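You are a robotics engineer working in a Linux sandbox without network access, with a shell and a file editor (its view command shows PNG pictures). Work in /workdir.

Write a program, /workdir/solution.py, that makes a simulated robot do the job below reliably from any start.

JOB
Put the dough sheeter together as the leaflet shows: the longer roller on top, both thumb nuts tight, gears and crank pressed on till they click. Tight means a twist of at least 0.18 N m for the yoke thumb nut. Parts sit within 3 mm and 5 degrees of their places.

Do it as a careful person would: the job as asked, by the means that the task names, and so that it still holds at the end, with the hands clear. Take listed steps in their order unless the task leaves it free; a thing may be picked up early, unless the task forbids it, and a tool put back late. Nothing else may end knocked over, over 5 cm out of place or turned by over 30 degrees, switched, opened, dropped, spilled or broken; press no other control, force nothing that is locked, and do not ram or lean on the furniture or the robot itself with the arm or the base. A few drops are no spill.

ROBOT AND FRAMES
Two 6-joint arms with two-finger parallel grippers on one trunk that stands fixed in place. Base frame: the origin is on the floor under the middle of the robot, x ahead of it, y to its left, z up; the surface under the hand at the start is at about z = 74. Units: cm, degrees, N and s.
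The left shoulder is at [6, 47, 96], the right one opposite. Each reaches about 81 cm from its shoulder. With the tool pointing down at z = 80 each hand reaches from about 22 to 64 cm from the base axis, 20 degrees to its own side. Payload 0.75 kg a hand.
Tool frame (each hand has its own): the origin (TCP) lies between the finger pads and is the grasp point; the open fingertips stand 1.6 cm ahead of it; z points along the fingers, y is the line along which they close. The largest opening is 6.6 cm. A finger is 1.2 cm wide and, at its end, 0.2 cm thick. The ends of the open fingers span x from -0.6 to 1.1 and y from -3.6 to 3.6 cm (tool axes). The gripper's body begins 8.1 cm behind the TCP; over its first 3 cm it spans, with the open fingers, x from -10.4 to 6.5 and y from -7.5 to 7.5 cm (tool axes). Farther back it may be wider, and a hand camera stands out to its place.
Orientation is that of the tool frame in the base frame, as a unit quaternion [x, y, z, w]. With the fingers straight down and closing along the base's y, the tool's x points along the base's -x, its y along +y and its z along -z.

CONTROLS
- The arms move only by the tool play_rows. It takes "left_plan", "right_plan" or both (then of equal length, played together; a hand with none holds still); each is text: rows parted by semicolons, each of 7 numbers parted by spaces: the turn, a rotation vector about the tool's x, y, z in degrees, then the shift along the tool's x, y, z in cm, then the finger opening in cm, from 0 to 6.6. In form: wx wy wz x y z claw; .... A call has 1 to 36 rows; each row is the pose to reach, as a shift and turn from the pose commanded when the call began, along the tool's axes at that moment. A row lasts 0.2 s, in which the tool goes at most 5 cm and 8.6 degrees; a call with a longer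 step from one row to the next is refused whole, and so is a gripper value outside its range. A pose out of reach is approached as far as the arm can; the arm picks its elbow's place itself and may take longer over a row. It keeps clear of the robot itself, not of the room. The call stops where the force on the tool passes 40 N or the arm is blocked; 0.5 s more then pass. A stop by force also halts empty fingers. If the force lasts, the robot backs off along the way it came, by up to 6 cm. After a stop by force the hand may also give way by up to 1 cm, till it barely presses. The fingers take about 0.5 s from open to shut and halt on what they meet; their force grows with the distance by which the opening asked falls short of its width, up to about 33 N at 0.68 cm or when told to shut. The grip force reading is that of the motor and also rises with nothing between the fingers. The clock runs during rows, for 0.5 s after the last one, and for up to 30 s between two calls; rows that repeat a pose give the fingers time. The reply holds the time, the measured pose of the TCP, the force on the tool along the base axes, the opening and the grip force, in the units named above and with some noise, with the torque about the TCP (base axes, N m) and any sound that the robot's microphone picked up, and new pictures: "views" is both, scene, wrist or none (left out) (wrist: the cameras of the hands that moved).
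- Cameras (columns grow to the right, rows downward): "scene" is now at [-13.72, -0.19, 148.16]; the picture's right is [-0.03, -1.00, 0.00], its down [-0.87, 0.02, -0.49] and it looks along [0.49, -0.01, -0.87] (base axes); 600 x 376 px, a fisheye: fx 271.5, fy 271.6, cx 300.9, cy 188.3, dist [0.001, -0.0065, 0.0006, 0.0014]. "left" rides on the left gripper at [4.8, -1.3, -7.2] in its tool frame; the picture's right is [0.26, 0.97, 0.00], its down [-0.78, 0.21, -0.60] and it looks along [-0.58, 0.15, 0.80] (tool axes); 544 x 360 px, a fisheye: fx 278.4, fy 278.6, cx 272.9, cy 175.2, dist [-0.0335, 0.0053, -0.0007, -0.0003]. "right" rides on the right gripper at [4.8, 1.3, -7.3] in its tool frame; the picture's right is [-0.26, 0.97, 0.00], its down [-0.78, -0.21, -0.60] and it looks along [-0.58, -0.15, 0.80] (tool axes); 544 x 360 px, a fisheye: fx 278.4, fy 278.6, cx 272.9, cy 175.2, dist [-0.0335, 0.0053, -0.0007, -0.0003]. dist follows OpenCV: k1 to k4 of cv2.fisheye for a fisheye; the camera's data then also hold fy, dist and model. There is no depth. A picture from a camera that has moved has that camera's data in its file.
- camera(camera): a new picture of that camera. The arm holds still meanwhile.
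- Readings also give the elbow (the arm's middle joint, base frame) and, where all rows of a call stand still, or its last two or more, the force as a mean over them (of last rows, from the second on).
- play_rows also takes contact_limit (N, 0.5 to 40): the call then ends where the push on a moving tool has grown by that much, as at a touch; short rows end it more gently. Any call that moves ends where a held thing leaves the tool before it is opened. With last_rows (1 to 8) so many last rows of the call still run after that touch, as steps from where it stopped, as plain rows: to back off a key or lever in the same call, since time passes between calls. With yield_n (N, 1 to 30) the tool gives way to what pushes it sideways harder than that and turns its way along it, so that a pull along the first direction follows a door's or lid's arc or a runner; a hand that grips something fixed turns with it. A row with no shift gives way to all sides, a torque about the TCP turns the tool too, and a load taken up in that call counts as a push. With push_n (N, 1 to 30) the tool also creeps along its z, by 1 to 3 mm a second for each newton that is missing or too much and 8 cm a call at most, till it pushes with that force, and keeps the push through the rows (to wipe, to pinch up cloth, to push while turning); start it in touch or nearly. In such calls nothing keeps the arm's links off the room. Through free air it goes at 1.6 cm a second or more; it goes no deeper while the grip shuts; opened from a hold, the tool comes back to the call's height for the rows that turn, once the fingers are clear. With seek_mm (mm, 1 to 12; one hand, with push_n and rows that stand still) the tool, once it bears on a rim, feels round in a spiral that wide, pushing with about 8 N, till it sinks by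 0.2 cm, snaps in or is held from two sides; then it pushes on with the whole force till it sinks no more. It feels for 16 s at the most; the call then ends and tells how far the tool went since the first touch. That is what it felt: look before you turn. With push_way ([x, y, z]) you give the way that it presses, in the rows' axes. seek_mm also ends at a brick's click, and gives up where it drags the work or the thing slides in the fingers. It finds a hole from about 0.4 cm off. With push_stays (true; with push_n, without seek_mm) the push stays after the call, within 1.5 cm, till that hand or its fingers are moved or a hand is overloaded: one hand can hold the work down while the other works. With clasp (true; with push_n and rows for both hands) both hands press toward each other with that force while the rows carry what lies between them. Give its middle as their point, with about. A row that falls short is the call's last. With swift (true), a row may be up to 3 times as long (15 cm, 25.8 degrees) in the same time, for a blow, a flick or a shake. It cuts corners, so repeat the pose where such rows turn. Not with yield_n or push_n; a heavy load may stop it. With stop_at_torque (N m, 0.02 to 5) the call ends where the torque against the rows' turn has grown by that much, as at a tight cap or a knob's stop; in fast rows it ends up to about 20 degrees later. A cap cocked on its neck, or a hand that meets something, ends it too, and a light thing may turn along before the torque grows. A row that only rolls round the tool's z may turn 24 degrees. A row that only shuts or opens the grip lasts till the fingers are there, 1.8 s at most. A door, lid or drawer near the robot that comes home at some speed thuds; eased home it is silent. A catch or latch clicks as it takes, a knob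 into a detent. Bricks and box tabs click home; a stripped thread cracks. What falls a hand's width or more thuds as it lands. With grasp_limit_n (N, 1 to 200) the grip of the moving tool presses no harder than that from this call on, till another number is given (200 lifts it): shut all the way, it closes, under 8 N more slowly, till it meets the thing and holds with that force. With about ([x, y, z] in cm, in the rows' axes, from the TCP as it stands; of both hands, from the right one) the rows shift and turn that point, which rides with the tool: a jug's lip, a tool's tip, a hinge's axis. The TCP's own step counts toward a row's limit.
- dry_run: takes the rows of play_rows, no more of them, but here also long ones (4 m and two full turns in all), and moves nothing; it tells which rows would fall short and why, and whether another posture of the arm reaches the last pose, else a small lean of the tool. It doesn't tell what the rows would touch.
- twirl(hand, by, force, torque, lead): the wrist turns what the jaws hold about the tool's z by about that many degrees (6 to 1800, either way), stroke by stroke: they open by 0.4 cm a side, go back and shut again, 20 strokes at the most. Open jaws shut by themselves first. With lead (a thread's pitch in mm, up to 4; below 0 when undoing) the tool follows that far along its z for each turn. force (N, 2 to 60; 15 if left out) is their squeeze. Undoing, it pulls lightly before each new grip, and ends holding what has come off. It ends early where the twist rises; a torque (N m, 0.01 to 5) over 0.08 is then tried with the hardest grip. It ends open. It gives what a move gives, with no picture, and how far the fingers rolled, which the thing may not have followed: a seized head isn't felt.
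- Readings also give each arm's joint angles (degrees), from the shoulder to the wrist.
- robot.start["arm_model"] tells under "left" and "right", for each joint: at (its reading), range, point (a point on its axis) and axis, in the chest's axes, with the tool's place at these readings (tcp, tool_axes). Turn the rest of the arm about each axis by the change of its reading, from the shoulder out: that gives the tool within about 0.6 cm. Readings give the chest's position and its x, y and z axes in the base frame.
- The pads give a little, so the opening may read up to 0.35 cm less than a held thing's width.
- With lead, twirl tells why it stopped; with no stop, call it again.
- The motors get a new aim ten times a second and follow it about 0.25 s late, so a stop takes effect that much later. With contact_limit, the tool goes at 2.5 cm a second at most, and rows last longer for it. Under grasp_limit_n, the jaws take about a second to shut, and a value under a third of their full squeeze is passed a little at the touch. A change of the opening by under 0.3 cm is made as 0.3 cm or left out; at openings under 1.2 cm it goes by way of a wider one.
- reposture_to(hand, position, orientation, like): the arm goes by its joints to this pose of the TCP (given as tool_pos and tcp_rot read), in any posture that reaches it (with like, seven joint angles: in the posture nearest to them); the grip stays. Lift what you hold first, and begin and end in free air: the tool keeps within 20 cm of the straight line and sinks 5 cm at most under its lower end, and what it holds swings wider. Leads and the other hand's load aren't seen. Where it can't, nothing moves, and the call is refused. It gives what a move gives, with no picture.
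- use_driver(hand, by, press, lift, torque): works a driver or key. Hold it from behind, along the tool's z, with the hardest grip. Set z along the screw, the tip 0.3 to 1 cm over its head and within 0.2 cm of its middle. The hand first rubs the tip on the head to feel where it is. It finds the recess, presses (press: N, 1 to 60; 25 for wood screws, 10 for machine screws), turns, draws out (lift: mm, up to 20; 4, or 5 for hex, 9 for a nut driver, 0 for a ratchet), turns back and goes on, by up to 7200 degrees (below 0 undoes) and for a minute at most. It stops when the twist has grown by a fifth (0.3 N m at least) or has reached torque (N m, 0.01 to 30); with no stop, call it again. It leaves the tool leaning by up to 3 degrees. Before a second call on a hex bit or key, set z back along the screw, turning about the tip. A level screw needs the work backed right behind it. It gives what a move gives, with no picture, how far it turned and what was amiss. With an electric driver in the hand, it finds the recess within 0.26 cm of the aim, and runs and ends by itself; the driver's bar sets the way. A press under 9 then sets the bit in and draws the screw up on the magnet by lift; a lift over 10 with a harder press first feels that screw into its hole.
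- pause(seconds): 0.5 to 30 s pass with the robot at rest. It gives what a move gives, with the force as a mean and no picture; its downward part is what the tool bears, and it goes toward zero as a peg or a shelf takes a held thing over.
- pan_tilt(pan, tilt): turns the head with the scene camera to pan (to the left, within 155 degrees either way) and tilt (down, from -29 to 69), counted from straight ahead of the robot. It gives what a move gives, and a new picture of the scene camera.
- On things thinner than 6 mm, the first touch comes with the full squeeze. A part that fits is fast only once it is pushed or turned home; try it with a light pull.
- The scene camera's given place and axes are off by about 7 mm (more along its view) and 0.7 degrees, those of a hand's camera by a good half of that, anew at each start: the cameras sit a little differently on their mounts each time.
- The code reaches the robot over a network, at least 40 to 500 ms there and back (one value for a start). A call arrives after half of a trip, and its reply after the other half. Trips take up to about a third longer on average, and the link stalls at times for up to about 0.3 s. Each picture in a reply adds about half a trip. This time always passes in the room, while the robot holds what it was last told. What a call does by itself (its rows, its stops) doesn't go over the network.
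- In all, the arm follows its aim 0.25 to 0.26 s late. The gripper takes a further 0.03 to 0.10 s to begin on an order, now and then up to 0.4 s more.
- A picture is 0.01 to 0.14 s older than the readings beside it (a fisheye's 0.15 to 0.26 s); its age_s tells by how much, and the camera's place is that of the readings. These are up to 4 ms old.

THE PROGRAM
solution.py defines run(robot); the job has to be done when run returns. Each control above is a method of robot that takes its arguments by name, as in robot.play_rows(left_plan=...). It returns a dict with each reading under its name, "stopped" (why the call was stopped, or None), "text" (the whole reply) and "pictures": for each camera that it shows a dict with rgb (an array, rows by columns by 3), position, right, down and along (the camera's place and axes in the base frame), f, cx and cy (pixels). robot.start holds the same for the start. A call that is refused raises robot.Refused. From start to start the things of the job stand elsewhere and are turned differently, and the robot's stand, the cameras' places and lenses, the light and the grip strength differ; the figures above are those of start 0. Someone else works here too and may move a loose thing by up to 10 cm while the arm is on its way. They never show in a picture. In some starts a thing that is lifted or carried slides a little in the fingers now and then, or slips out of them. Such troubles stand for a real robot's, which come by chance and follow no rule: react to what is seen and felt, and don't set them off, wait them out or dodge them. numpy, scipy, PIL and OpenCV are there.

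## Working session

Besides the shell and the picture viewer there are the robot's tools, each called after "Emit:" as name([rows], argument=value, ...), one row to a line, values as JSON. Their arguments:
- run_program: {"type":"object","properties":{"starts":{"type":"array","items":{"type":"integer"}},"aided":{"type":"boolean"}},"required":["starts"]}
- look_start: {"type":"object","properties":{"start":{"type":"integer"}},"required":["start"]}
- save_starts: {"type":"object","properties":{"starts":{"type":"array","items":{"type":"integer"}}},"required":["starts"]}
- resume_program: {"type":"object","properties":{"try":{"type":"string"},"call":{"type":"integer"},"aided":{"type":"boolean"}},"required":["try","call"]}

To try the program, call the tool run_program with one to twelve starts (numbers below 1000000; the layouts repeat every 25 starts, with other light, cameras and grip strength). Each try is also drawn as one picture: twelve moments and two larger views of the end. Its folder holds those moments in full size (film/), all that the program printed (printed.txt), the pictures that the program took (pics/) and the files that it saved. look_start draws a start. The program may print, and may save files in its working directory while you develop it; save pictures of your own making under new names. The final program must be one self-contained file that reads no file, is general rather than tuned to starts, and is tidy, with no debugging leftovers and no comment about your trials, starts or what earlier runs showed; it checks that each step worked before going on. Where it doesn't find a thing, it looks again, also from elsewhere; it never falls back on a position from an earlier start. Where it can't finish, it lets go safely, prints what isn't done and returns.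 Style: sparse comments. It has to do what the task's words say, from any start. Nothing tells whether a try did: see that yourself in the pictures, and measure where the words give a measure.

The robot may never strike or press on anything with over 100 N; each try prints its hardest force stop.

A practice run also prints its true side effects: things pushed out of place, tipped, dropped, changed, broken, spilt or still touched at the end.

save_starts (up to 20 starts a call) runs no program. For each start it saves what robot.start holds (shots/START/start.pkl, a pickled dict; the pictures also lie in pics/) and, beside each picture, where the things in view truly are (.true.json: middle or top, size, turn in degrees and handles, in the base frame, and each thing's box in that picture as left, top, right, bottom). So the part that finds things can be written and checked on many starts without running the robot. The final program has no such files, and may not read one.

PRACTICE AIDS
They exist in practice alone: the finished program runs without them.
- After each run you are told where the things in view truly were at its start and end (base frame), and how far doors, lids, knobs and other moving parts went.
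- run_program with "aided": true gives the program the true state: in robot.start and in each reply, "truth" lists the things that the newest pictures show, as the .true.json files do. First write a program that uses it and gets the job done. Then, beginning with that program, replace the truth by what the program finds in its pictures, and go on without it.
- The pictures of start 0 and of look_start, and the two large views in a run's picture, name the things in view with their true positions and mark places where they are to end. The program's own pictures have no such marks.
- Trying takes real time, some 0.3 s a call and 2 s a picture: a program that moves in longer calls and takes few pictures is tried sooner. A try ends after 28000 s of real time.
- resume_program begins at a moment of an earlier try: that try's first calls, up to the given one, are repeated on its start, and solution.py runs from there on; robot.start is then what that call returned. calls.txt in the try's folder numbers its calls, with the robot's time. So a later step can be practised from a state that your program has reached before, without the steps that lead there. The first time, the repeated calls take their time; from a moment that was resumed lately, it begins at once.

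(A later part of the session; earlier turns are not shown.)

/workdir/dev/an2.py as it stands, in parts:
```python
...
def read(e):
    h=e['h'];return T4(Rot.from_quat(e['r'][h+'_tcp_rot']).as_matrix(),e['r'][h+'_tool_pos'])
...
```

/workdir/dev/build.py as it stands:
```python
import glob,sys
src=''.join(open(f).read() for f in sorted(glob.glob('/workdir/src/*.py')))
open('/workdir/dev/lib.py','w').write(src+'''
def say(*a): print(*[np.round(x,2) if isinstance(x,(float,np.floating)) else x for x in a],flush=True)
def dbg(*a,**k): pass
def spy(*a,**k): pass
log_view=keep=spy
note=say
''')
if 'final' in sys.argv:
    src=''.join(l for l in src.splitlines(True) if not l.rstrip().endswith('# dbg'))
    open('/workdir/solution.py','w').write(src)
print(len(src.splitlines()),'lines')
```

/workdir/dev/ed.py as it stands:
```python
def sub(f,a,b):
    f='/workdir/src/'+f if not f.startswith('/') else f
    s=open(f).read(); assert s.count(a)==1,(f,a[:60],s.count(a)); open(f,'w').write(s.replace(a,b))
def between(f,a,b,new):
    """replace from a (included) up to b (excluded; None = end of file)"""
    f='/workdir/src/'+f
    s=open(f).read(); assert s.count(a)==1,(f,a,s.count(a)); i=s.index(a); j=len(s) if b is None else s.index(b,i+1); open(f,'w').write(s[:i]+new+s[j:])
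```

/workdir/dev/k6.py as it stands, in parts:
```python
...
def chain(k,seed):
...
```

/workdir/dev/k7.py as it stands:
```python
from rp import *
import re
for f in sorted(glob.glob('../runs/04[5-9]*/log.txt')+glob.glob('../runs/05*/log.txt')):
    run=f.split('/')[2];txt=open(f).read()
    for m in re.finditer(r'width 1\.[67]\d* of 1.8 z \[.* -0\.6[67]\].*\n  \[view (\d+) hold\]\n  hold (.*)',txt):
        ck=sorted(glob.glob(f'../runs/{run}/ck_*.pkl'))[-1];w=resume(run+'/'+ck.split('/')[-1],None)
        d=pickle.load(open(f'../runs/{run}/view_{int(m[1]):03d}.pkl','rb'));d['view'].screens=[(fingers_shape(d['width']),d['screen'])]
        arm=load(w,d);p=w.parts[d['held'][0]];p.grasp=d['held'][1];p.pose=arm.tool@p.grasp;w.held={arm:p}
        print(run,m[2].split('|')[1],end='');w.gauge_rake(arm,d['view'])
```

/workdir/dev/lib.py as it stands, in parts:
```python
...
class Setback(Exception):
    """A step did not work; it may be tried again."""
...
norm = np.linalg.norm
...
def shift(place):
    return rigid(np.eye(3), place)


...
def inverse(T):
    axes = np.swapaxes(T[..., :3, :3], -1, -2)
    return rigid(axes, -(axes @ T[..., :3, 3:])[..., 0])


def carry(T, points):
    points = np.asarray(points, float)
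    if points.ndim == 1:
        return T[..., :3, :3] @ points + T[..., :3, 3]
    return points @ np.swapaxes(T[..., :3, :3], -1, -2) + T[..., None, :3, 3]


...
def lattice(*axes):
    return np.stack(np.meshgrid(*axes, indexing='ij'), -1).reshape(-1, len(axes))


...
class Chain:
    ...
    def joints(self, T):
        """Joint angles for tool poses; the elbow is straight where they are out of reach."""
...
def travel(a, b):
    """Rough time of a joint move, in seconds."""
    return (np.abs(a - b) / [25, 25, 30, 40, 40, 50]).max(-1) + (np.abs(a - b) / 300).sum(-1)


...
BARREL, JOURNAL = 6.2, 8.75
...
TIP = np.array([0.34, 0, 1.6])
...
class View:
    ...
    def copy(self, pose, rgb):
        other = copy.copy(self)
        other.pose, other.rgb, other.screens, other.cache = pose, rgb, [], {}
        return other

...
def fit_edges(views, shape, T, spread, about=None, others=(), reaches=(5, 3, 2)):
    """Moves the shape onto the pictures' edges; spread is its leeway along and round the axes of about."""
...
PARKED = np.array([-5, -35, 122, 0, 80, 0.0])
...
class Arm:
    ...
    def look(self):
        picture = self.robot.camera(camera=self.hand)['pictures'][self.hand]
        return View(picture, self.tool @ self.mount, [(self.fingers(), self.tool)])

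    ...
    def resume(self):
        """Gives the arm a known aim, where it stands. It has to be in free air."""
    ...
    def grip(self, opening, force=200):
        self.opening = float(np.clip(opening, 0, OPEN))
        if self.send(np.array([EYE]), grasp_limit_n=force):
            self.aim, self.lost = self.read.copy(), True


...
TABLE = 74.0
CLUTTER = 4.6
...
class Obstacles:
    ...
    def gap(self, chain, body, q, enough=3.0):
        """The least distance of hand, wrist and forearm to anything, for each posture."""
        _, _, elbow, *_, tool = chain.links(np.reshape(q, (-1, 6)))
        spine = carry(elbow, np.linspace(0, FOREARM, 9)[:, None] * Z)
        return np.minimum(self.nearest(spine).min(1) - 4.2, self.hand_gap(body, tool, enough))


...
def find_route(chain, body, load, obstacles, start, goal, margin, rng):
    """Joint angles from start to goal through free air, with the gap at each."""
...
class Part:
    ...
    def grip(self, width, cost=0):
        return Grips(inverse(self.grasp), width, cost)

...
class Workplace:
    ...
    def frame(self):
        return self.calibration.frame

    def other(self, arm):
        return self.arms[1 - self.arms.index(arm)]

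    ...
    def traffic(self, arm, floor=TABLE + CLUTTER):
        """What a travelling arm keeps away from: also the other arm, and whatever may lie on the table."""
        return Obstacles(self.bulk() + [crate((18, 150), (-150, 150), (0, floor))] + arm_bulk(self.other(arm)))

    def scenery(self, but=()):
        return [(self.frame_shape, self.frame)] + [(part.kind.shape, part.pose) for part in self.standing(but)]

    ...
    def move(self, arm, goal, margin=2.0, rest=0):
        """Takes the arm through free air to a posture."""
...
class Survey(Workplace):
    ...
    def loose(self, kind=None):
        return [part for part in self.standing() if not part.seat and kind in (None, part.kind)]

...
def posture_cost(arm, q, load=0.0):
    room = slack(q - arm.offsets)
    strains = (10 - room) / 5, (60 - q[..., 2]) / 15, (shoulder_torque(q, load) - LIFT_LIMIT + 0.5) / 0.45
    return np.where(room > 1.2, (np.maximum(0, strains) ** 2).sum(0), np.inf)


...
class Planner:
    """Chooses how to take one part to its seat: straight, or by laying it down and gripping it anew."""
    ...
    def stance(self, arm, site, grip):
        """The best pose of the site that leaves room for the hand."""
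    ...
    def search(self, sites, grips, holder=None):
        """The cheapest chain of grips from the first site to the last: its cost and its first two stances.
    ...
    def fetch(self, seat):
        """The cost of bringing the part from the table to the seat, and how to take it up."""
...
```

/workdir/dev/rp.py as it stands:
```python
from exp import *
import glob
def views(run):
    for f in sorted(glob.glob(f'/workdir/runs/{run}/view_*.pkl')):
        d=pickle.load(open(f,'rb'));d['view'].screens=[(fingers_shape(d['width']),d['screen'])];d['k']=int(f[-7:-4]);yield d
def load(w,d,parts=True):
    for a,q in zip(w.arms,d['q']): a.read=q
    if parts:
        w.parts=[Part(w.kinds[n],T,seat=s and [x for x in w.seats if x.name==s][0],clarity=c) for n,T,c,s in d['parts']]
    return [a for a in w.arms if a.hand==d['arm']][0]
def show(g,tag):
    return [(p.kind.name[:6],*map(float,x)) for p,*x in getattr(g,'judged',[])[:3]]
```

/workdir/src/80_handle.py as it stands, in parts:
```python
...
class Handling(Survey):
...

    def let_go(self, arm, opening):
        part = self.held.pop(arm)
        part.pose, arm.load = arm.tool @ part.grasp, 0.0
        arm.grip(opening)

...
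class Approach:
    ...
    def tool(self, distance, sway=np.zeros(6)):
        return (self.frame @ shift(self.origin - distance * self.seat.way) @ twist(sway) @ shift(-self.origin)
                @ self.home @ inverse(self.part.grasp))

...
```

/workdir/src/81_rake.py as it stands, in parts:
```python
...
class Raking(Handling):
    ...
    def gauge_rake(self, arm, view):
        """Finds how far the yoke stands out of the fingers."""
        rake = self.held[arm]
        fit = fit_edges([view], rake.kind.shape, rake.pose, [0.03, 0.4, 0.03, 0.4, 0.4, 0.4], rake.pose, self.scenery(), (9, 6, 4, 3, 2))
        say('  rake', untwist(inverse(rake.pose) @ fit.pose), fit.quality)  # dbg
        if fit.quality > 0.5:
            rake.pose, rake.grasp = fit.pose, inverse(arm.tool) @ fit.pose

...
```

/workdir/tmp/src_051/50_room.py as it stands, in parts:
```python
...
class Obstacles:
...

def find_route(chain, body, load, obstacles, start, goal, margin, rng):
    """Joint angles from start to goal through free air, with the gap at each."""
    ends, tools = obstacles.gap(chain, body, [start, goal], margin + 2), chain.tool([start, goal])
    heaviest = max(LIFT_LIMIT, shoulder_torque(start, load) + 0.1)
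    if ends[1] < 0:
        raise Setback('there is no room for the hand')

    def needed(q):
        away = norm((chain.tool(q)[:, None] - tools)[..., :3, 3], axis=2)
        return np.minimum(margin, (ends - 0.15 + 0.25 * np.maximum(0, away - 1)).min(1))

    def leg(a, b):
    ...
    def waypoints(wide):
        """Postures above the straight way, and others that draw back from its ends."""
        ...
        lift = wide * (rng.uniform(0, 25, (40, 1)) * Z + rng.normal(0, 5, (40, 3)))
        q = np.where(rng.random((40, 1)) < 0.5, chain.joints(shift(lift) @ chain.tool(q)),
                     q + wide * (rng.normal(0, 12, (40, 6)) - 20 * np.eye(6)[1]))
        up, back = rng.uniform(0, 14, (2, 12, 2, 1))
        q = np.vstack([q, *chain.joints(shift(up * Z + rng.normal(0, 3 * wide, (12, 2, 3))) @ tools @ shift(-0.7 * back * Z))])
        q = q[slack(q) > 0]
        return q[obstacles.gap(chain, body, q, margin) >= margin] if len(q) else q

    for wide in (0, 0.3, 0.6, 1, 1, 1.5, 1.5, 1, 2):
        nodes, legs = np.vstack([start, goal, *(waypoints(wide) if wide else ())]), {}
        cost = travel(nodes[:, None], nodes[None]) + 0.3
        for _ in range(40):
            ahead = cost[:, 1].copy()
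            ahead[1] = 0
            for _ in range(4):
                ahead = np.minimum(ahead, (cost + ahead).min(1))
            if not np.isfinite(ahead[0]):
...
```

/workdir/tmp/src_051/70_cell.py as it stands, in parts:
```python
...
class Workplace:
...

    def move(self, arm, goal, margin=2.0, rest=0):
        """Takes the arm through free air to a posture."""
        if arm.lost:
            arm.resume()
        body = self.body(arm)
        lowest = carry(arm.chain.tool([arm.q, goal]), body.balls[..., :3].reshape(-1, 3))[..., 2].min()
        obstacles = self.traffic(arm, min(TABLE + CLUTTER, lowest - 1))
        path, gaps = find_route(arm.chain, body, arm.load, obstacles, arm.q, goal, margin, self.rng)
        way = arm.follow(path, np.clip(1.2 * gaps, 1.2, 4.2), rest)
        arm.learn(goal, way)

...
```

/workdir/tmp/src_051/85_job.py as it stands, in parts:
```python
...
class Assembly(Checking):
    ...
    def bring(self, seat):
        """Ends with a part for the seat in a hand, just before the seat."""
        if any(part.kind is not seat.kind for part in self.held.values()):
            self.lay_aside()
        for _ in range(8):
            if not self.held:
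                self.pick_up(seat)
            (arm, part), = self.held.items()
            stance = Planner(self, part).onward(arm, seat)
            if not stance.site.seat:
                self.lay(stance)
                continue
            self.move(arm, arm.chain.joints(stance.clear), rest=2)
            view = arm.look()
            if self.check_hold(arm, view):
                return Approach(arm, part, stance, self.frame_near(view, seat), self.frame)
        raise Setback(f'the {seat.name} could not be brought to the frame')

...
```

```bash
cd /workdir/dev; cat > /tmp/e.py <<'E'
from ed import *
sub('81_rake.py',"""        fit = fit_edges([view], rake.kind.shape, rake.pose, [0.03, 0.4, 0.03, 0.4, 0.4, 0.4], rake.pose, self.scenery(), (9, 6, 4, 3, 2))
""","""        fits = [fit_edges([view], rake.kind.shape, T, [0.04, 0.15, 0.08, 0.5, 0.5, 0.5], T, self.scenery(), (4, 3, 2))
                for T in rake.pose @ shift(np.arange(-0.8, 0.81, 0.2)[:, None] * Y)]
        fit = max(fits, key=lambda fit: fit.quality)
""")
E
PYTHONPATH=. python /tmp/e.py; python build.py; python k7.py 2>&1 | cut -c1-200
cat > k8.py <<'E'
from rp import *
import re
for f in sorted(glob.glob('../runs/0[3-5]*/replies.txt')):
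    run=f.split('/')[2];txt=open(f).read()
    if 'left the tool' not in txt: continue
    cks=sorted(glob.glob(f'../runs/{run}/ck_*.pkl'))
    try: F=resume(run+'/'+cks[-1].split('/')[-1],None).frame[:3,3]
    except Exception: F=None
    calls=txt.split('\n--- ')
    get=lambda c,k:np.array(eval(re.search(k+r': (.*)',c)[1]))
    for i,c in enumerate(calls):
        m=re.search(r'stopped in row (\d+) \((\w+) hand\): the held thing left the tool',c)
        if not m: continue
        h=m[2];j=i-1
        while j>0 and not('grasp_limit_n' in calls[j].split('\n')[0] and h+'_plan' in calls[j].split('\n')[0]): j-=1
        try: print(run,c.split()[0],h,'w',get(calls[j],h+'_width'),'after %.1f s'%(get(c,'\nt')-get(calls[j],'\nt')),'calls',i-j,'moved',(get(c,h+'_tool_pos')-get(calls[j],h+'_tool_pos')).round(),'rel frame',None if F is None else (get(c,h+'_tool_pos')-F).round())
        except Exception as e: print(run,e)
E
python k8.py
```

```text
2977 lines
046_start1075  loose [-0.12 -0.01  0.26  0.28  0.03  0.02] 0.64  rake [-0.02 -0.39 -0.1  -0.2   0.01 -0.06] 0.64
047_start100  loose [-0.19 -0.    0.34 -0.6  -0.34  0.06] 0.65  rake [ 0.   -0.44 -0.08 -0.35 -0.16  0.21] 0.65
047_start103  loose [-0.22  0.03  0.28  0.15 -0.29 -0.02] 0.59  rake [ 0.02 -0.39 -0.02 -0.28  0.07 -0.18] 0.59
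047_start108  loose [-0.2  -0.02  0.33  0.45 -0.21  0.33] 0.65  rake [-0.03 -0.44 -0.07 -0.29 -0.02 -0.04] 0.65
048_start116  loose [-0.15 -0.03  0.23  0.2  -0.47  0.25] 0.65  rake [ 0.04  0.44 -0.05  0.6   0.06 -0.09] 0.65
048_start116  loose [-0.2   0.03  0.31 -0.74 -0.02 -0.44] 0.65  rake [-0.04  0.51 -0.07  0.28  0.01  0.22] 0.64
048_start118  loose [-0.19 -0.03  0.32 -0.23  0.02  0.24] 0.63  rake [-0.03 -0.44 -0.09 -0.13 -0.11  0.17] 0.63
048_start123  loose [-0.15  0.01  0.32  0.71 -0.1   0.6 ] 0.66  rake [ 0.   -0.48 -0.13 -0.22  0.   -0.46] 0.66
048_start124  loose [-0.19  0.02  0.27  0.27  0.1  -0.05] 0.66  rake [ 0.01 -0.34 -0.04  0.06  0.1  -0.19] 0.66
050_start118  loose [-0.2  -0.01  0.34 -0.72  0.1  -0.66] 0.66  rake [-0.01 -0.42 -0.08 -0.05  0.02  0.2 ] 0.66
051_start125  loose [-0.21 -0.01  0.36 -0.27  0.3  -0.06] 0.65  rake [ 0.01 -0.34 -0.08  0.31 -0.06  0.19] 0.65
051_start126  loose [-0.08 -0.02  0.28  0.5  -0.    0.23] 0.65  rake [ 0.03  0.34 -0.13  0.26 -0.01 -0.08] 0.65
051_start128  loose [-0.19  0.01  0.29  0.33 -0.22  0.44] 0.67  rake [-0.01 -0.28 -0.03 -0.08 -0.04 -0.28] 0.67
051_start129  loose [-0.29  0.02  0.63  0.04 -0.08  0.45] 0.65  rake [ 0.   -0.59 -0.18 -0.07 -0.07 -0.26] 0.64
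051_start133  loose [-0.16  0.01  0.36  0.21 -0.05  0.4 ] 0.65  rake [-0.   -0.34 -0.11 -0.03 -0.01 -0.28] 0.65
051_start133  loose [-0.39 -0.01  0.38 -0.14 -0.07  0.15] 0.65  rake [ 0.    0.48  0.05 -0.04  0.08  0.06] 0.65
052_start129  loose [-0.17 -0.01  0.33  0.12  0.22  0.09] 0.65  rake [ 0.02  0.5  -0.12  0.07 -0.    0.07] 0.65
052_start129  loose [-0.26  0.01  0.6  -0.1  -0.48 -0.1 ] 0.6  rake [-0.    0.5  -0.15  0.33 -0.04  0.  ] 0.6
030_start2 99 left w 2.26 after 2.6 s calls 1 moved [-1. -0.  6.] rel frame [-11.  -7.   8.]
030_start2 407 left w 2.41 after 7.4 s calls 1 moved [ 1. -1.  1.] rel frame [-3.  6. 19.]
030_start2 594 right w 1.63 after 3.1 s calls 3 moved [1. 1. 5.] rel frame [  7. -23.   8.]
030_start2 625 right w 1.74 after 1.2 s calls 1 moved [0. 0. 2.] rel frame [  5. -30.   5.]
030_start3 622 right w 2.4 after 5.7 s calls 1 moved [ 0. -0.  1.] rel frame [-3. -7. 19.]
030_start3 744 right w 2.08 after 22.5 s calls 10 moved [-1. 33.  9.] rel frame [ -1. -13.  12.]
030_start5 399 right w 2.42 after 4.9 s calls 1 moved [0. 0. 2.] rel frame [-3.  8. 20.]
030_start5 590 right w 1.72 after 1.8 s calls 1 moved [-0. -0.  1.] rel frame [ -1. -22.   5.]
030_start5 603 right w 1.69 after 7.7 s calls 3 moved [-0.  5.  9.] rel frame [ -0. -16.  13.]
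032_start17 319 right w 2.4 after 5.7 s calls 3 moved [12. 18. 14.] rel frame [  7. -30.  16.]
032_start5 381 right w 2.35 after 1.7 s calls 1 moved [ 0. -0.  1.] rel frame [-3.  8. 19.]
032_start5 447 right w 2.42 after 5.9 s calls 1 moved [0. 0. 1.] rel frame [-3.  8. 19.]
034_start7 149 left w 2.24 after 2.1 s calls 1 moved [1. 0. 6.] rel frame [15. -0.  8.]
035_start10 578 right w 2.46 after 4.6 s calls 1 moved [0. 0. 2.] rel frame [-2. -7. 19.]
035_start11 75 left w 3.37 after 2.5 s calls 1 moved [2. 2. 5.] rel frame [16. 10.  6.]
035_start13 548 left w 2.45 after 6.5 s calls 1 moved [-0. -0.  1.] rel frame [-3.  7. 19.]
035_start13 715 right w 2.39 after 5.2 s calls 1 moved [ 0. -0.  1.] rel frame [-3. -7. 19.]
035_start19 421 right w 2.41 after 9.0 s calls 1 moved [1. 1. 1.] rel frame [-3.  8. 18.]
035_start24 602 left w 2.49 after 14.5 s calls 2 moved [ 0. -0.  1.] rel frame [-3. -7. 20.]
035_start9 348 right w 1.71 after 1.8 s calls 1 moved [-0. -1.  5.] rel frame [ 10. -16.   7.]
036_start4 285 left w 1.71 after 2.8 s calls 1 moved [-1.  0.  5.] rel frame [-21.  -6.   8.]
037_start31 561 left w 2.42 after 6.7 s calls 1 moved [ 1. -1.  1.] rel frame [-3. -8. 19.]
037_start32 134 left w 2.24 after 2.3 s calls 1 moved [ 0. -0.  5.] rel frame [15. -1.  8.]
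037_start43 80 right w 2.24 after 4.7 s calls 3 moved [ 3.  6. 16.] rel frame [-9. 10. 18.]
037_start48 440 right w 2.4 after 5.8 s calls 3 moved [-1.  4. 12.] rel frame [ 11. -10.  14.]
037_start49 616 right w 2.1 after 2.6 s calls 1 moved [-3.  1.  4.] rel frame [  1. -37.   6.]
038_start48 671 right w 2.4 after 9.0 s calls 2 moved [ 1. -0.  0.] rel frame [-3. -8. 19.]
038_start48 739 right w 2.48 after 15.6 s calls 2 moved [ 0. -2.  0.] rel frame [ -3. -10.  18.]
039_start51 613 right w 2.39 after 6.5 s calls 1 moved [ 0. -0.  1.] rel frame [-2. -7. 20.]
039_start55 423 right w 2.38 after 6.0 s calls 1 moved [0. 0. 1.] rel frame [-3.  8. 20.]
039_start57 338 left w 2.38 after 10.4 s calls 2 moved [ 1. -1.  1.] rel frame [-3.  7. 19.]
039_start58 479 left w 2.41 after 6.7 s calls 1 moved [ 0. -1.  1.] rel frame [-2.  8. 19.]
039_start58 595 right w 2.45 after 6.9 s calls 1 moved [-0.  2.  0.] rel frame [-4. -4. 18.]
039_start64 490 right w 2.38 after 1.7 s calls 1 moved [0. 0. 0.] rel frame [-2. -7. 19.]
039_start68 528 right w 2.41 after 6.4 s calls 1 moved [-0.  1.  2.] rel frame [-3.  8. 20.]
039_start68 545 right w 2.46 after 2.6 s calls 1 moved [-0.  0.  1.] rel frame [-3.  8. 20.]
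039_start73 291 right w 2.24 after 2.9 s calls 1 moved [ 0. -4.  4.] rel frame [-15.  31.   8.]
046_start1017 439 right w 2.39 after 12.2 s calls 2 moved [ 0. -0.  1.] rel frame [-2.  6. 19.]
046_start1088 426 left w 2.42 after 6.5 s calls 1 moved [ 0. -0.  1.] rel frame [-3.  8. 19.]
046_start1088 612 right w 2.39 after 7.7 s calls 1 moved [0. 0. 1.] rel frame [-2. -7. 19.]
046_start1095 530 right w 2.38 after 9.0 s calls 2 moved [-1.  0.  0.] rel frame [-4. -7. 18.]
047_start101 288 right w 1.71 after 1.8 s calls 1 moved [ 1. -3.  4.] rel frame [ -0. -19.   6.]
047_start101 725 right w 2.41 after 5.6 s calls 1 moved [ 0. -0.  1.] rel frame [-2. -7. 19.]
047_start103 487 left w 2.4 after 5.1 s calls 1 moved [ 0. -0.  2.] rel frame [-2.  7. 20.]
047_start103 497 left w 2.48 after 2.7 s calls 2 moved [-0. -0.  1.] rel frame [-3.  8. 19.]
047_start103 506 left w 2.48 after 8.0 s calls 1 moved [ 0. -0.  2.] rel frame [-2.  8. 19.]
047_start103 668 right w 2.4 after 7.4 s calls 1 moved [0. 0. 1.] rel frame [-3. -7. 19.]
047_start103 695 right w 1.9 after 5.1 s calls 3 moved [-6.  1.  6.] rel frame [ -3. -17.   9.]
047_start103 745 right w 2.1 after 4.9 s calls 3 moved [-0.  4. 13.] rel frame [ -0. -41.  16.]
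047_start105 611 right w 2.34 after 1.5 s calls 1 moved [0. 0. 1.] rel frame [-3.  9. 20.]
047_start105 633 right w 2.34 after 3.0 s calls 1 moved [0. 0. 1.] rel frame [-3.  8. 19.]
047_start105 684 right w 2.38 after 5.7 s calls 1 moved [ 1. -0.  1.] rel frame [-3.  8. 20.]
047_start108 458 left w 2.42 after 13.5 s calls 2 moved [-0. -1.  1.] rel frame [-3.  8. 19.]
047_start108 590 right w 1.91 after 9.0 s calls 3 moved [-6.  3.  6.] rel frame [ -9. -17.   9.]
047_start110 404 left w 2.42 after 12.5 s calls 2 moved [ 0. -1.  1.] rel frame [-3.  5. 19.]
047_start110 589 right w 2.46 after 5.1 s calls 1 moved [0. 0. 2.] rel frame [-2. -7. 19.]
047_start111 134 left w 2.2 after 2.1 s calls 1 moved [-0.  0.  5.] rel frame [15. 15.  7.]
047_start111 608 right w 2.39 after 7.7 s calls 1 moved [0. 1. 1.] rel frame [-3. -7. 19.]
048_start113 581 left w 2.4 after 4.9 s calls 1 moved [-0. -0.  1.] rel frame [-3.  8. 20.]
048_start113 788 right w 2.38 after 6.5 s calls 1 moved [ 0. -0.  1.] rel frame [-3. -7. 19.]
048_start116 329 left w 1.72 after 2.0 s calls 1 moved [0. 0. 5.] rel frame [-17.  -6.   7.]
048_start116 702 right w 2.44 after 7.0 s calls 1 moved [-0.  0.  1.] rel frame [-3. -8. 19.]
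048_start117 177 left w 2.3 after 2.4 s calls 1 moved [-1.  1.  4.] rel frame [12. 12.  8.]
048_start119 102 right w 2.26 after 8.4 s calls 3 moved [  9. -17.  22.] rel frame [-1. -1. 24.]
048_start120 356 left w 2.42 after 12.8 s calls 2 moved [ 0. -1.  1.] rel frame [-2.  7. 19.]
048_start122 792 right w 1.98 after 5.2 s calls 3 moved [-5. -0.  6.] rel frame [-12. -17.   9.]
048_start124 254 left w 1.72 after 8.3 s calls 3 moved [20. 25.  6.] rel frame [ 6. 20.  9.]
048_start124 283 left w 1.72 after 78.5 s calls 18 moved [-14.   7.  12.] rel frame [-3. 31. 14.]
048_start124 299 left w 1.72 after 4.9 s calls 3 moved [-0.  2.  6.] rel frame [20.  6.  8.]
049_start124 430 left w 2.44 after 11.9 s calls 2 moved [ 0. -1.  1.] rel frame [-3.  7. 19.]
050_start118 669 right w 0.55 after 17.8 s calls 4 moved [-4. -7.  6.] rel frame [  6. -19.   7.]
051_start125 188 left w 2.21 after 5.5 s calls 3 moved [ -2. -12.  11.] rel frame [-7. 12. 15.]
051_start125 297 right w 2.21 after 5.1 s calls 3 moved [ 9. -6. 17.] rel frame [-6.  2. 20.]
051_start126 586 left w 2.4 after 5.0 s calls 1 moved [1. 1. 1.] rel frame [-2.  8. 20.]
051_start128 536 left w 2.44 after 6.0 s calls 1 moved [-0. -0.  1.] rel frame [-3.  7. 19.]
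051_start128 672 right w 2.35 after 2.0 s calls 1 moved [ 0. -0.  0.] rel frame [-3. -7. 19.]
051_start130 400 right w 2.4 after 5.3 s calls 1 moved [0. 0. 1.] rel frame [-3.  8. 19.]
051_start130 414 right w 2.46 after 11.6 s calls 6 moved [0. 0. 1.] rel frame [-3.  8. 19.]
051_start131 364 left w 2.46 after 8.4 s calls 2 moved [ 1. -1.  0.] rel frame [-2.  6. 19.]
051_start133 649 right w 2.47 after 5.4 s calls 3 moved [0. 0. 0.] rel frame [-3. -6. 19.]
051_start133 658 right w 2.48 after 6.4 s calls 1 moved [0. 1. 1.] rel frame [-3. -6. 19.]
051_start134 226 left w 2.22 after 5.6 s calls 3 moved [  8. -17.  10.] rel frame [-5. 24. 14.]
051_start134 621 right w 2.4 after 11.4 s calls 2 moved [1. 0. 1.] rel frame [-2. -8. 19.]
```

```bash
cd /workdir/dev; cat > /tmp/e.py <<'E'
from ed import *
sub('80_handle.py','''    def let_go(self, arm, opening):
''','''    def detour(self, arm, goal):
        """A posture on the way that keeps the held part from being carried across the frame, if one is called for."""
        tools = shift(lattice([0, -11], [0, -7, 7], [0])) @ goal
        start, ends = carry(arm.tool, TIP), carry(tools, TIP)
        legs = np.concatenate([np.linspace(start, ends, 30), np.linspace(ends, ends[0], 30)])
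        x, y, _ = np.moveaxis(carry(inverse(self.frame), legs[1:]), -1, 0)
        costs = (norm(np.diff(legs, axis=0)[..., :2], axis=2) * (0.2 + ((x > -8) & (x < 18) & (np.abs(y) < 11)))).sum(0)
        q = arm.chain.joints(tools)
        free = (posture_cost(arm, q, arm.load) < 3) & (self.traffic(arm).gap(arm.chain, self.body(arm), q, 2) >= 2)
        costs[1:] += np.where(free & (np.abs(q - q[0]).max(1) < 50), 2, np.inf)[1:]
        return q[costs.argmin()] if costs.argmin() else None

    def let_go(self, arm, opening):
''')
sub('85_job.py',"""            self.move(arm, arm.chain.joints(stance.clear), rest=2)
            view = arm.look()
""","""            via = self.detour(arm, stance.clear)
            if via is not None:
                self.move(arm, via)
            self.move(arm, arm.chain.joints(stance.clear), rest=2)
            view = arm.look()
""")
E
PYTHONPATH=. python /tmp/e.py; python build.py; cat > k9.py <<'E'
from rp import *
lib.say=lambda *a:None
def expo(w,arm,path):
    P=carry(inverse(w.frame),carry(arm.chain.tool(path),TIP));d=norm(np.diff(P,axis=0),axis=1);x,y,_=P[1:].T
    return (d*((x>-6)&(x<10)&(np.abs(y)<6.5))).sum(),(d*((x>-8)&(x<18)&(np.abs(y)<11))).sum(),d.sum()
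def route(w,arm,a,b):
    body=w.body(arm);lowest=carry(arm.chain.tool([a,b]),body.balls[...,:3].reshape(-1,3))[...,2].min()
    return find_route(arm.chain,body,arm.load,w.traffic(arm,min(TABLE+CLUTTER,lowest-1)),a,b,2.0,w.rng)[0]
S=[]
for run in sys.argv[1].split(','):
    for k in (0,1,3,4,6,7,8,9,10,11,12,14):
        try: w=resume(f'051_start{run}/ck_s{k}.pkl',None)
        except FileNotFoundError: continue
        w.mishaps=[];seat=w.seats[k];plans=[(Planner(w,p).fetch(seat),p) for p in w.loose(seat.kind)]
        if not plans: continue
        (c,a,b),p=min(plans,key=lambda x:x[0][0])
        if a is None or not b.site.seat: continue
        arm=a.arm;w.other(arm).read=PARKED-w.other(arm).offsets;arm.read=arm.chain.joints(a.clear)-arm.offsets
        p.grasp=inverse(a.grip.tools);w.held={arm:p};arm.load=p.kind.weight;arm.reply=dict(arm.reply);arm.reply[arm.hand+'_width']=float(a.grip.widths)
        g=arm.chain.joints(b.clear)
        try:
            e0=expo(w,arm,route(w,arm,arm.q,g));via=w.detour(arm,b.clear)
            e1=e0 if via is None else expo(w,arm,np.vstack([route(w,arm,arm.q,via),route(w,arm,via,g)]))
        except Setback as e: print(run,k,e);continue
        S.append(e0+e1)
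        if via is not None or e0[0]>1: print(run,seat.name,arm.hand,carry(inverse(w.frame),p.centre)[:2].round(),np.round(e0),via is not None,np.round(e1),flush=True)
print(len(S),np.mean(S,0).round(1))
E
(timeout 570 python k9.py 125,126,127,128,130 > /tmp/o1 2>&1 &  timeout 570 python k9.py 131,132,133,134,135,136 > /tmp/o2 2>&1; wait); cat /tmp/o1 /tmp/o2
```

```text
2992 lines
125 left middle bearing left [-17.   4.] [11. 18. 29.] False [11. 18. 29.]
125 left yoke right [ 11. -23.] [17. 28. 46.] False [17. 28. 46.]
125 left thumb nut right [  4. -16.] [20. 32. 46.] True [ 5. 21. 51.]
125 right thumb nut right [ 26. -23.] [ 0. 15. 40.] True [ 0.  4. 40.]
126 right bottom bearing right [-15. -12.] [ 4. 11. 27.] True [ 0.  4. 31.]
126 right middle bearing right [-13.   2.] [20. 27. 39.] False [20. 27. 39.]
126 left yoke right [ -3. -15.] [15. 22. 48.] False [15. 22. 48.]
126 left thumb nut right [  4. -32.] [15. 25. 60.] True [ 2.  6. 55.]
127 left bottom bearing left [-9. -6.] [11. 20. 29.] True [ 0. 12. 34.]
127 left middle bearing left [-11.  12.] [ 0. 10. 29.] True [ 0.  5. 25.]
127 right middle bearing left [-8. 39.] [17. 24. 60.] True [ 9. 29. 81.]
127 right top bearing right [-15.   6.] [11. 14. 27.] False [11. 14. 27.]
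127 left yoke right [ 24. -30.] [18. 31. 57.] False [18. 31. 57.]
127 left thumb nut right [-11. -40.] [15. 31. 75.] True [ 1. 11. 65.]
128 left bottom bearing left [-16.   7.] [ 7. 11. 26.] True [ 0.  4. 35.]
128 left middle bearing left [-15.  15.] [ 0.  8. 27.] True [ 0.  5. 27.]
128 right middle bearing right [-17.  -1.] [ 2. 16. 37.] False [ 2. 16. 37.]
128 right yoke right [-15. -13.] [ 0.  7. 28.] True [ 0.  4. 28.]
128 left thumb nut right [ -7. -32.] [16. 29. 57.] True [ 0.  7. 56.]
130 right bottom bearing right [-12.   3.] [ 9. 16. 27.] False [ 9. 16. 27.]
130 left top bearing right [-12.   8.] [ 6. 17. 33.] False [ 6. 17. 33.]
130 left yoke right [  3. -35.] [15. 22. 51.] True [ 4. 19. 56.]
130 left thumb nut right [ -3. -31.] [16. 22. 50.] True [ 4. 19. 67.]
50 [ 4.9 12.9 36.7  2.7 10.5 37.6]
131 right bottom bearing left [-10.  36.] [14. 21. 57.] True [ 6. 25. 65.]
131 left middle bearing left [ -9. -16.] [15. 23. 43.] True [ 0. 11. 41.]
131 right top bearing left [-3. 16.] [14. 30. 47.] False [14. 30. 47.]
131 left thumb nut left [ -9. -26.] [13. 20. 49.] True [ 0.  5. 48.]
132 right bottom bearing left [15. -1.] [12. 27. 27.] False [12. 27. 27.]
132 right middle bearing left [-16.  31.] [14. 27. 61.] True [ 0. 10. 55.]
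132 left top bearing left [-10.   3.] [22. 26. 31.] False [22. 26. 31.]
132 right top bearing left [14. 10.] [10. 33. 35.] False [10. 33. 35.]
132 left yoke left [-11. -31.] [14. 21. 48.] True [ 0. 14. 60.]
132 left thumb nut left [-14. -22.] [16. 23. 43.] True [ 0.  6. 45.]
133 right bottom bearing right [-17.  -6.] [ 5. 13. 31.] False [ 5. 13. 31.]
133 right middle bearing left [-5. 36.] [22. 31. 64.] True [ 7. 22. 75.]
133 left thumb nut right [ 16. -41.] [17. 25. 54.] True [ 4. 18. 70.]
133 right thumb nut right [ 22. -10.] [23. 34. 48.] True [ 0. 18. 45.]
134 right middle bearing left [-13.  42.] [13. 31. 67.] True [ 0. 12. 81.]
134 left yoke right [  2. -25.] [14. 24. 47.] False [14. 24. 47.]
134 left thumb nut right [-11. -35.] [14. 21. 53.] True [ 1. 13. 60.]
135 right bottom bearing right [-12.  11.] [ 6. 24. 38.] True [ 8. 13. 37.]
135 right middle bearing left [-11.  16.] [ 0. 20. 38.] True [ 1. 11. 41.]
135 right top bearing left [22. 21.] [16. 25. 46.] False [16. 25. 46.]
135 left thumb nut left [-16. -25.] [19. 27. 48.] True [ 0. 21. 57.]
136 right middle bearing right [-10.  -9.] [ 0.  4. 29.] True [ 0.  5. 31.]
136 left thumb nut right [ 12. -21.] [21. 30. 47.] False [21. 30. 47.]
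136 right thumb nut right [ 21. -24.] [ 0. 16. 35.] True [ 0.  4. 36.]
61 [ 5.1 12.6 37.6  2.3 10.  38.8]
```

```bash
cd /workdir/dev; cat > /tmp/e.py <<'E'
from ed import *
between('80_handle.py',"    def detour(self","    def let_go(self","")
sub('85_job.py',"""            via = self.detour(arm, stance.clear)
            if via is not None:
                self.move(arm, via)
""","")
sub('50_room.py','''def find_route(chain, body, load, obstacles, start, goal, margin, rng):
    """Joint angles from start to goal through free air, with the gap at each."""
''','''def cheapest_stops(cost, passable):
    """The cheapest way from node 0 to node 1, as pairs of nodes. Whether a leg is passable is asked only when needed."""
    for _ in range(40):
        ahead = cost[:, 1].copy()
        ahead[1] = 0
        for _ in range(4):
            ahead = np.minimum(ahead, (cost + ahead).min(1))
        if not np.isfinite(ahead[0]):
            break
        stops = [0]
        while stops[-1] != 1:
            stops.append(int((cost[stops[-1]] + ahead).argmin()))
        pairs = list(zip(stops, stops[1:]))
        blocked = next((pair for pair in pairs if not passable(*pair)), None)
        if blocked is None:
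            return pairs
        cost[blocked] = np.inf
        cost[blocked[0]] *= 1.15
        cost[:, blocked[1]] *= 1.15
    return []


def find_route(chain, body, load, obstacles, start, goal, margin, rng, toll=None):
    """Joint angles from start to goal through free air, with the gap at each.

    toll tells for points what a centimetre of the fingertips' way costs there, in seconds.
    """
''')
between('50_room.py',"    for wide in (0, 0.3,",None,'''    def tolls(nodes):
        tips = carry(chain.tool(np.linspace(nodes[:, None], nodes[None], 10)), TIP)
        return (norm(np.diff(tips, axis=0), axis=-1) * toll((tips[1:] + tips[:-1]) / 2)).sum(0)

    routes = []
    for wide in (0, 0.3, 0.6, 1, 1, 1.5, 1.5, 1, 2):
        nodes = np.vstack([start, goal, *(waypoints(wide) if wide else ())])
        legs = functools.lru_cache(None)(lambda i, j: leg(nodes[i], nodes[j]))
        times = travel(nodes[:, None], nodes[None]) + 0.3
        fees = tolls(nodes) if toll else 0 * times
        pairs = cheapest_stops(times + fees, legs)
        if pairs:
            time, fee = (sum(costs[pair] for pair in pairs) for costs in (times, fees))
            routes.append((time + fee, [np.concatenate(part) for part in zip(*itertools.starmap(legs, pairs))]))
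            if fee < 1.5 or len(routes) > 4:
                break
    if not routes:
        raise Setback('there is no free way for the arm')
    return min(routes, key=lambda route: route[0])[1]
''')
sub('70_cell.py','''    def move(self, arm, goal, margin=2.0, rest=0):
''','''    def drop_risk(self, points):
        """How bad it is to carry a part there: worst across the frame, and bad close by it or behind it."""
        x, y, _ = np.moveaxis(carry(inverse(self.frame), points), -1, 0)
        return 0.7 * ((np.abs(x - 2) < 8) & (np.abs(y) < BARREL)) + 0.2 * ((np.abs(x - 5) < 13) & (np.abs(y) < 11))

    def move(self, arm, goal, margin=2.0, rest=0):
''')
sub('70_cell.py',"""        path, gaps = find_route(arm.chain, body, arm.load, obstacles, arm.q, goal, margin, self.rng)
""","""        toll = self.drop_risk if arm in self.held else None
        path, gaps = find_route(arm.chain, body, arm.load, obstacles, arm.q, goal, margin, self.rng, toll)
""")
sub('/workdir/dev/k9.py',"def route(w,arm,a,b):","def route(w,arm,a,b,toll=None):")
sub('/workdir/dev/k9.py',"a,b,2.0,w.rng)","a,b,2.0,w.rng,toll)")
sub('/workdir/dev/k9.py',""";via=w.detour(arm,b.clear)
            e1=e0 if via is None else expo(w,arm,np.vstack([route(w,arm,arm.q,via),route(w,arm,via,g)]))""",""";t=time.time();e1=expo(w,arm,route(w,arm,arm.q,g,w.drop_risk));via=round(time.time()-t,1)""")
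sub('/workdir/dev/k9.py',"if via is not None or e0[0]>1:","if e1[0]>3 or via>4:")
sub('/workdir/dev/k9.py',"via is not None,np","via,np")
E
PYTHONPATH=. python /tmp/e.py; python build.py; (timeout 570 python k9.py 125,126,127,128,130 > /tmp/o1 2>&1 &  timeout 570 python k9.py 131,132,133,134,135,136 > /tmp/o2 2>&1; wait); cat /tmp/o1 /tmp/o2
```

```text
3003 lines
50 [ 4.9 12.9 36.7  0.   6.2 43.7]
61 [ 5.1 12.6 37.6  0.1  5.7 50.6]
```

```bash
cd /workdir && ls && wc -l src/*.py && cat solution.py && cat dev/full.py
```

```text
dev
pics
runs
shots
solution.py
src
start0
tmp
   173 src/10_space.py
   185 src/20_shapes.py
   184 src/30_sight.py
   209 src/40_arm.py
   224 src/50_room.py
    98 src/55_calib.py
   290 src/60_kinds.py
   229 src/65_spot.py
   112 src/70_cell.py
   241 src/71_survey.py
   213 src/72_plan.py
   119 src/73_push.py
   237 src/80_handle.py
   147 src/81_rake.py
    93 src/82_nuts.py
    92 src/83_check.py
   157 src/85_job.py
  3003 total
import sys; sys.path.insert(0,'/workdir/dev')
from exp import *
def run(robot):
    w=resume('051_start129/ck_s7.pkl',robot); w.mishaps=[]; job(w)
import sys; sys.path.insert(0,'/workdir/dev')
from exp import *
def run(robot):
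    job(start(robot))
```

```bash
cd /workdir && python dev/build.py && python dev/lint.py; cp dev/full.py solution.py; cat dev/exp.py; cat dev/build.py
```

```text
3003 lines
unused * 2
unused mishaps 4
UNDEFINED resume 4
UNDEFINED job 4
4 lines 147 chars
from devtools import *
n_dbg=[0];n_view=[0]
def dbg(name,view,items,at,half=80):
    n_dbg[0]+=1;cv2.imwrite(f'dbg_{n_dbg[0]:03d}_{name}.png',draw(view,items,at=at,half=half,size=380))
def pack(parts): return [(p.kind.name,p.pose,p.clarity,p.seat and p.seat.name) for p in parts]
def log_view(w,view,arm,target,tag):
    n_view[0]+=1;v=copy.copy(view);v.cache={};v.screens=[];held=w.held.get(arm)
    if tag!='table' or target: lib.say(f'  [view {n_view[0]} {tag}]')
    pickle.dump(dict(view=v,tag=tag,arm=arm.hand,width=arm.width,screen=view.screens[0][1],q=[a.read for a in w.arms],parts=pack(w.parts),target=target and w.parts.index(target),held=held and (w.parts.index(held),held.grasp),n=w.robot.n),open(f'view_{n_view[0]:03d}.pkl','wb'))
def keep(w,name): save(w,name)
def fmt(a): return [np.round(x,2) if isinstance(x,(float,np.floating)) else x for x in a]
def say(*a):
    with open('log.txt','a') as f: print(*fmt(a),file=f)
def note(*a): say(*a);print(*fmt(a),flush=True)
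def hook(): lib.dbg=dbg;lib.log_view=log_view;lib.keep=keep;lib.say=say;lib.note=note
def start(robot):
    hook();return Assembly(Proxy(robot))
def job(w):
    import traceback,resource
    try: w.assemble();note('DONE')
    except Exception as e: note('FAILED',repr(e),'call',w.robot.n);say(traceback.format_exc());print(traceback.format_exc().splitlines()[-3][-90:]) if not isinstance(e,Setback) else 0
    try: w.persist(w.clear_hands,tries=4)
    except Exception as e: note('NOT CLEAR',repr(e));say(traceback.format_exc())
    note('t',w.robot.t,'cpu',round(time.process_time()),'views',n_view[0],'MB',resource.getrusage(0).ru_maxrss//1000)
def resume(path,robot):
    if robot is not None: hook()
    w=restore('/workdir/runs/'+path,robot);K=make_kinds();S=make_seats(K)
    for p in w.parts:
        p.kind=K[p.kind.name];p.seat=p.seat and [s for s in S if s.name==p.seat.name][0]
    w.done=[s for s in S if s.name in [x.name for x in getattr(w,'done',[])]]
    w.kinds,w.seats=K,S;w.raked=[]
    if not hasattr(w,'times_shown'): w.times_shown,w.times_plain=np.zeros((2,len(CELLS)))+20*(robot is not None)
    ys=CELLS[0,w.top.sum(0)>20,1];w.flanks=np.array([ys.min(initial=-58)-3,ys.max(initial=58)+3])
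    return w
def extra(arm): return arm.reply['text'].split('head pan')[1].split('\n')[1:]
def compare(w,P,verbose=False):
    out=[];bad=0
    off=np.median([min((p.centre-t.centre for p in w.parts if p.kind.name==t.kind.name),key=norm,default=np.zeros(3)) for t in P],0)
    for t in P:
        c=[p for p in w.parts if p.kind.name==t.kind.name and norm(p.centre-t.centre)<2.5]
        if not c: out.append(f'{t.kind.name}:MISSING');bad+=1;continue
        p=c[0];d=untwist(inverse(t.pose)@p.pose@p.kind.turns);a=norm(d[:,3:],axis=1).min();e=norm(p.centre-t.centre-off)
        if a>8 or e>.6: bad+=1
        if a>8 or e>.6 or verbose: out.append(f'{t.kind.name}:{e:.1f}/{a:.0f}/c{p.clarity:.0f}')
    out+=[f'EXTRA {p.kind.name} {p.centre[:2].round()}' for p in w.parts if not any(p.kind.name==t.kind.name and norm(p.centre-t.centre)<2.5 for t in P)]
    return f'bad {bad} off {off} '+' '.join(out)
import glob,sys
src=''.join(open(f).read() for f in sorted(glob.glob('/workdir/src/*.py')))
open('/workdir/dev/lib.py','w').write(src+'''
def say(*a): print(*[np.round(x,2) if isinstance(x,(float,np.floating)) else x for x in a],flush=True)
def dbg(*a,**k): pass
def spy(*a,**k): pass
log_view=keep=spy
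note=say
''')
if 'final' in sys.argv:
    src=''.join(l for l in src.splitlines(True) if not l.rstrip().endswith('# dbg'))
    open('/workdir/solution.py','w').write(src)
print(len(src.splitlines()),'lines')
```

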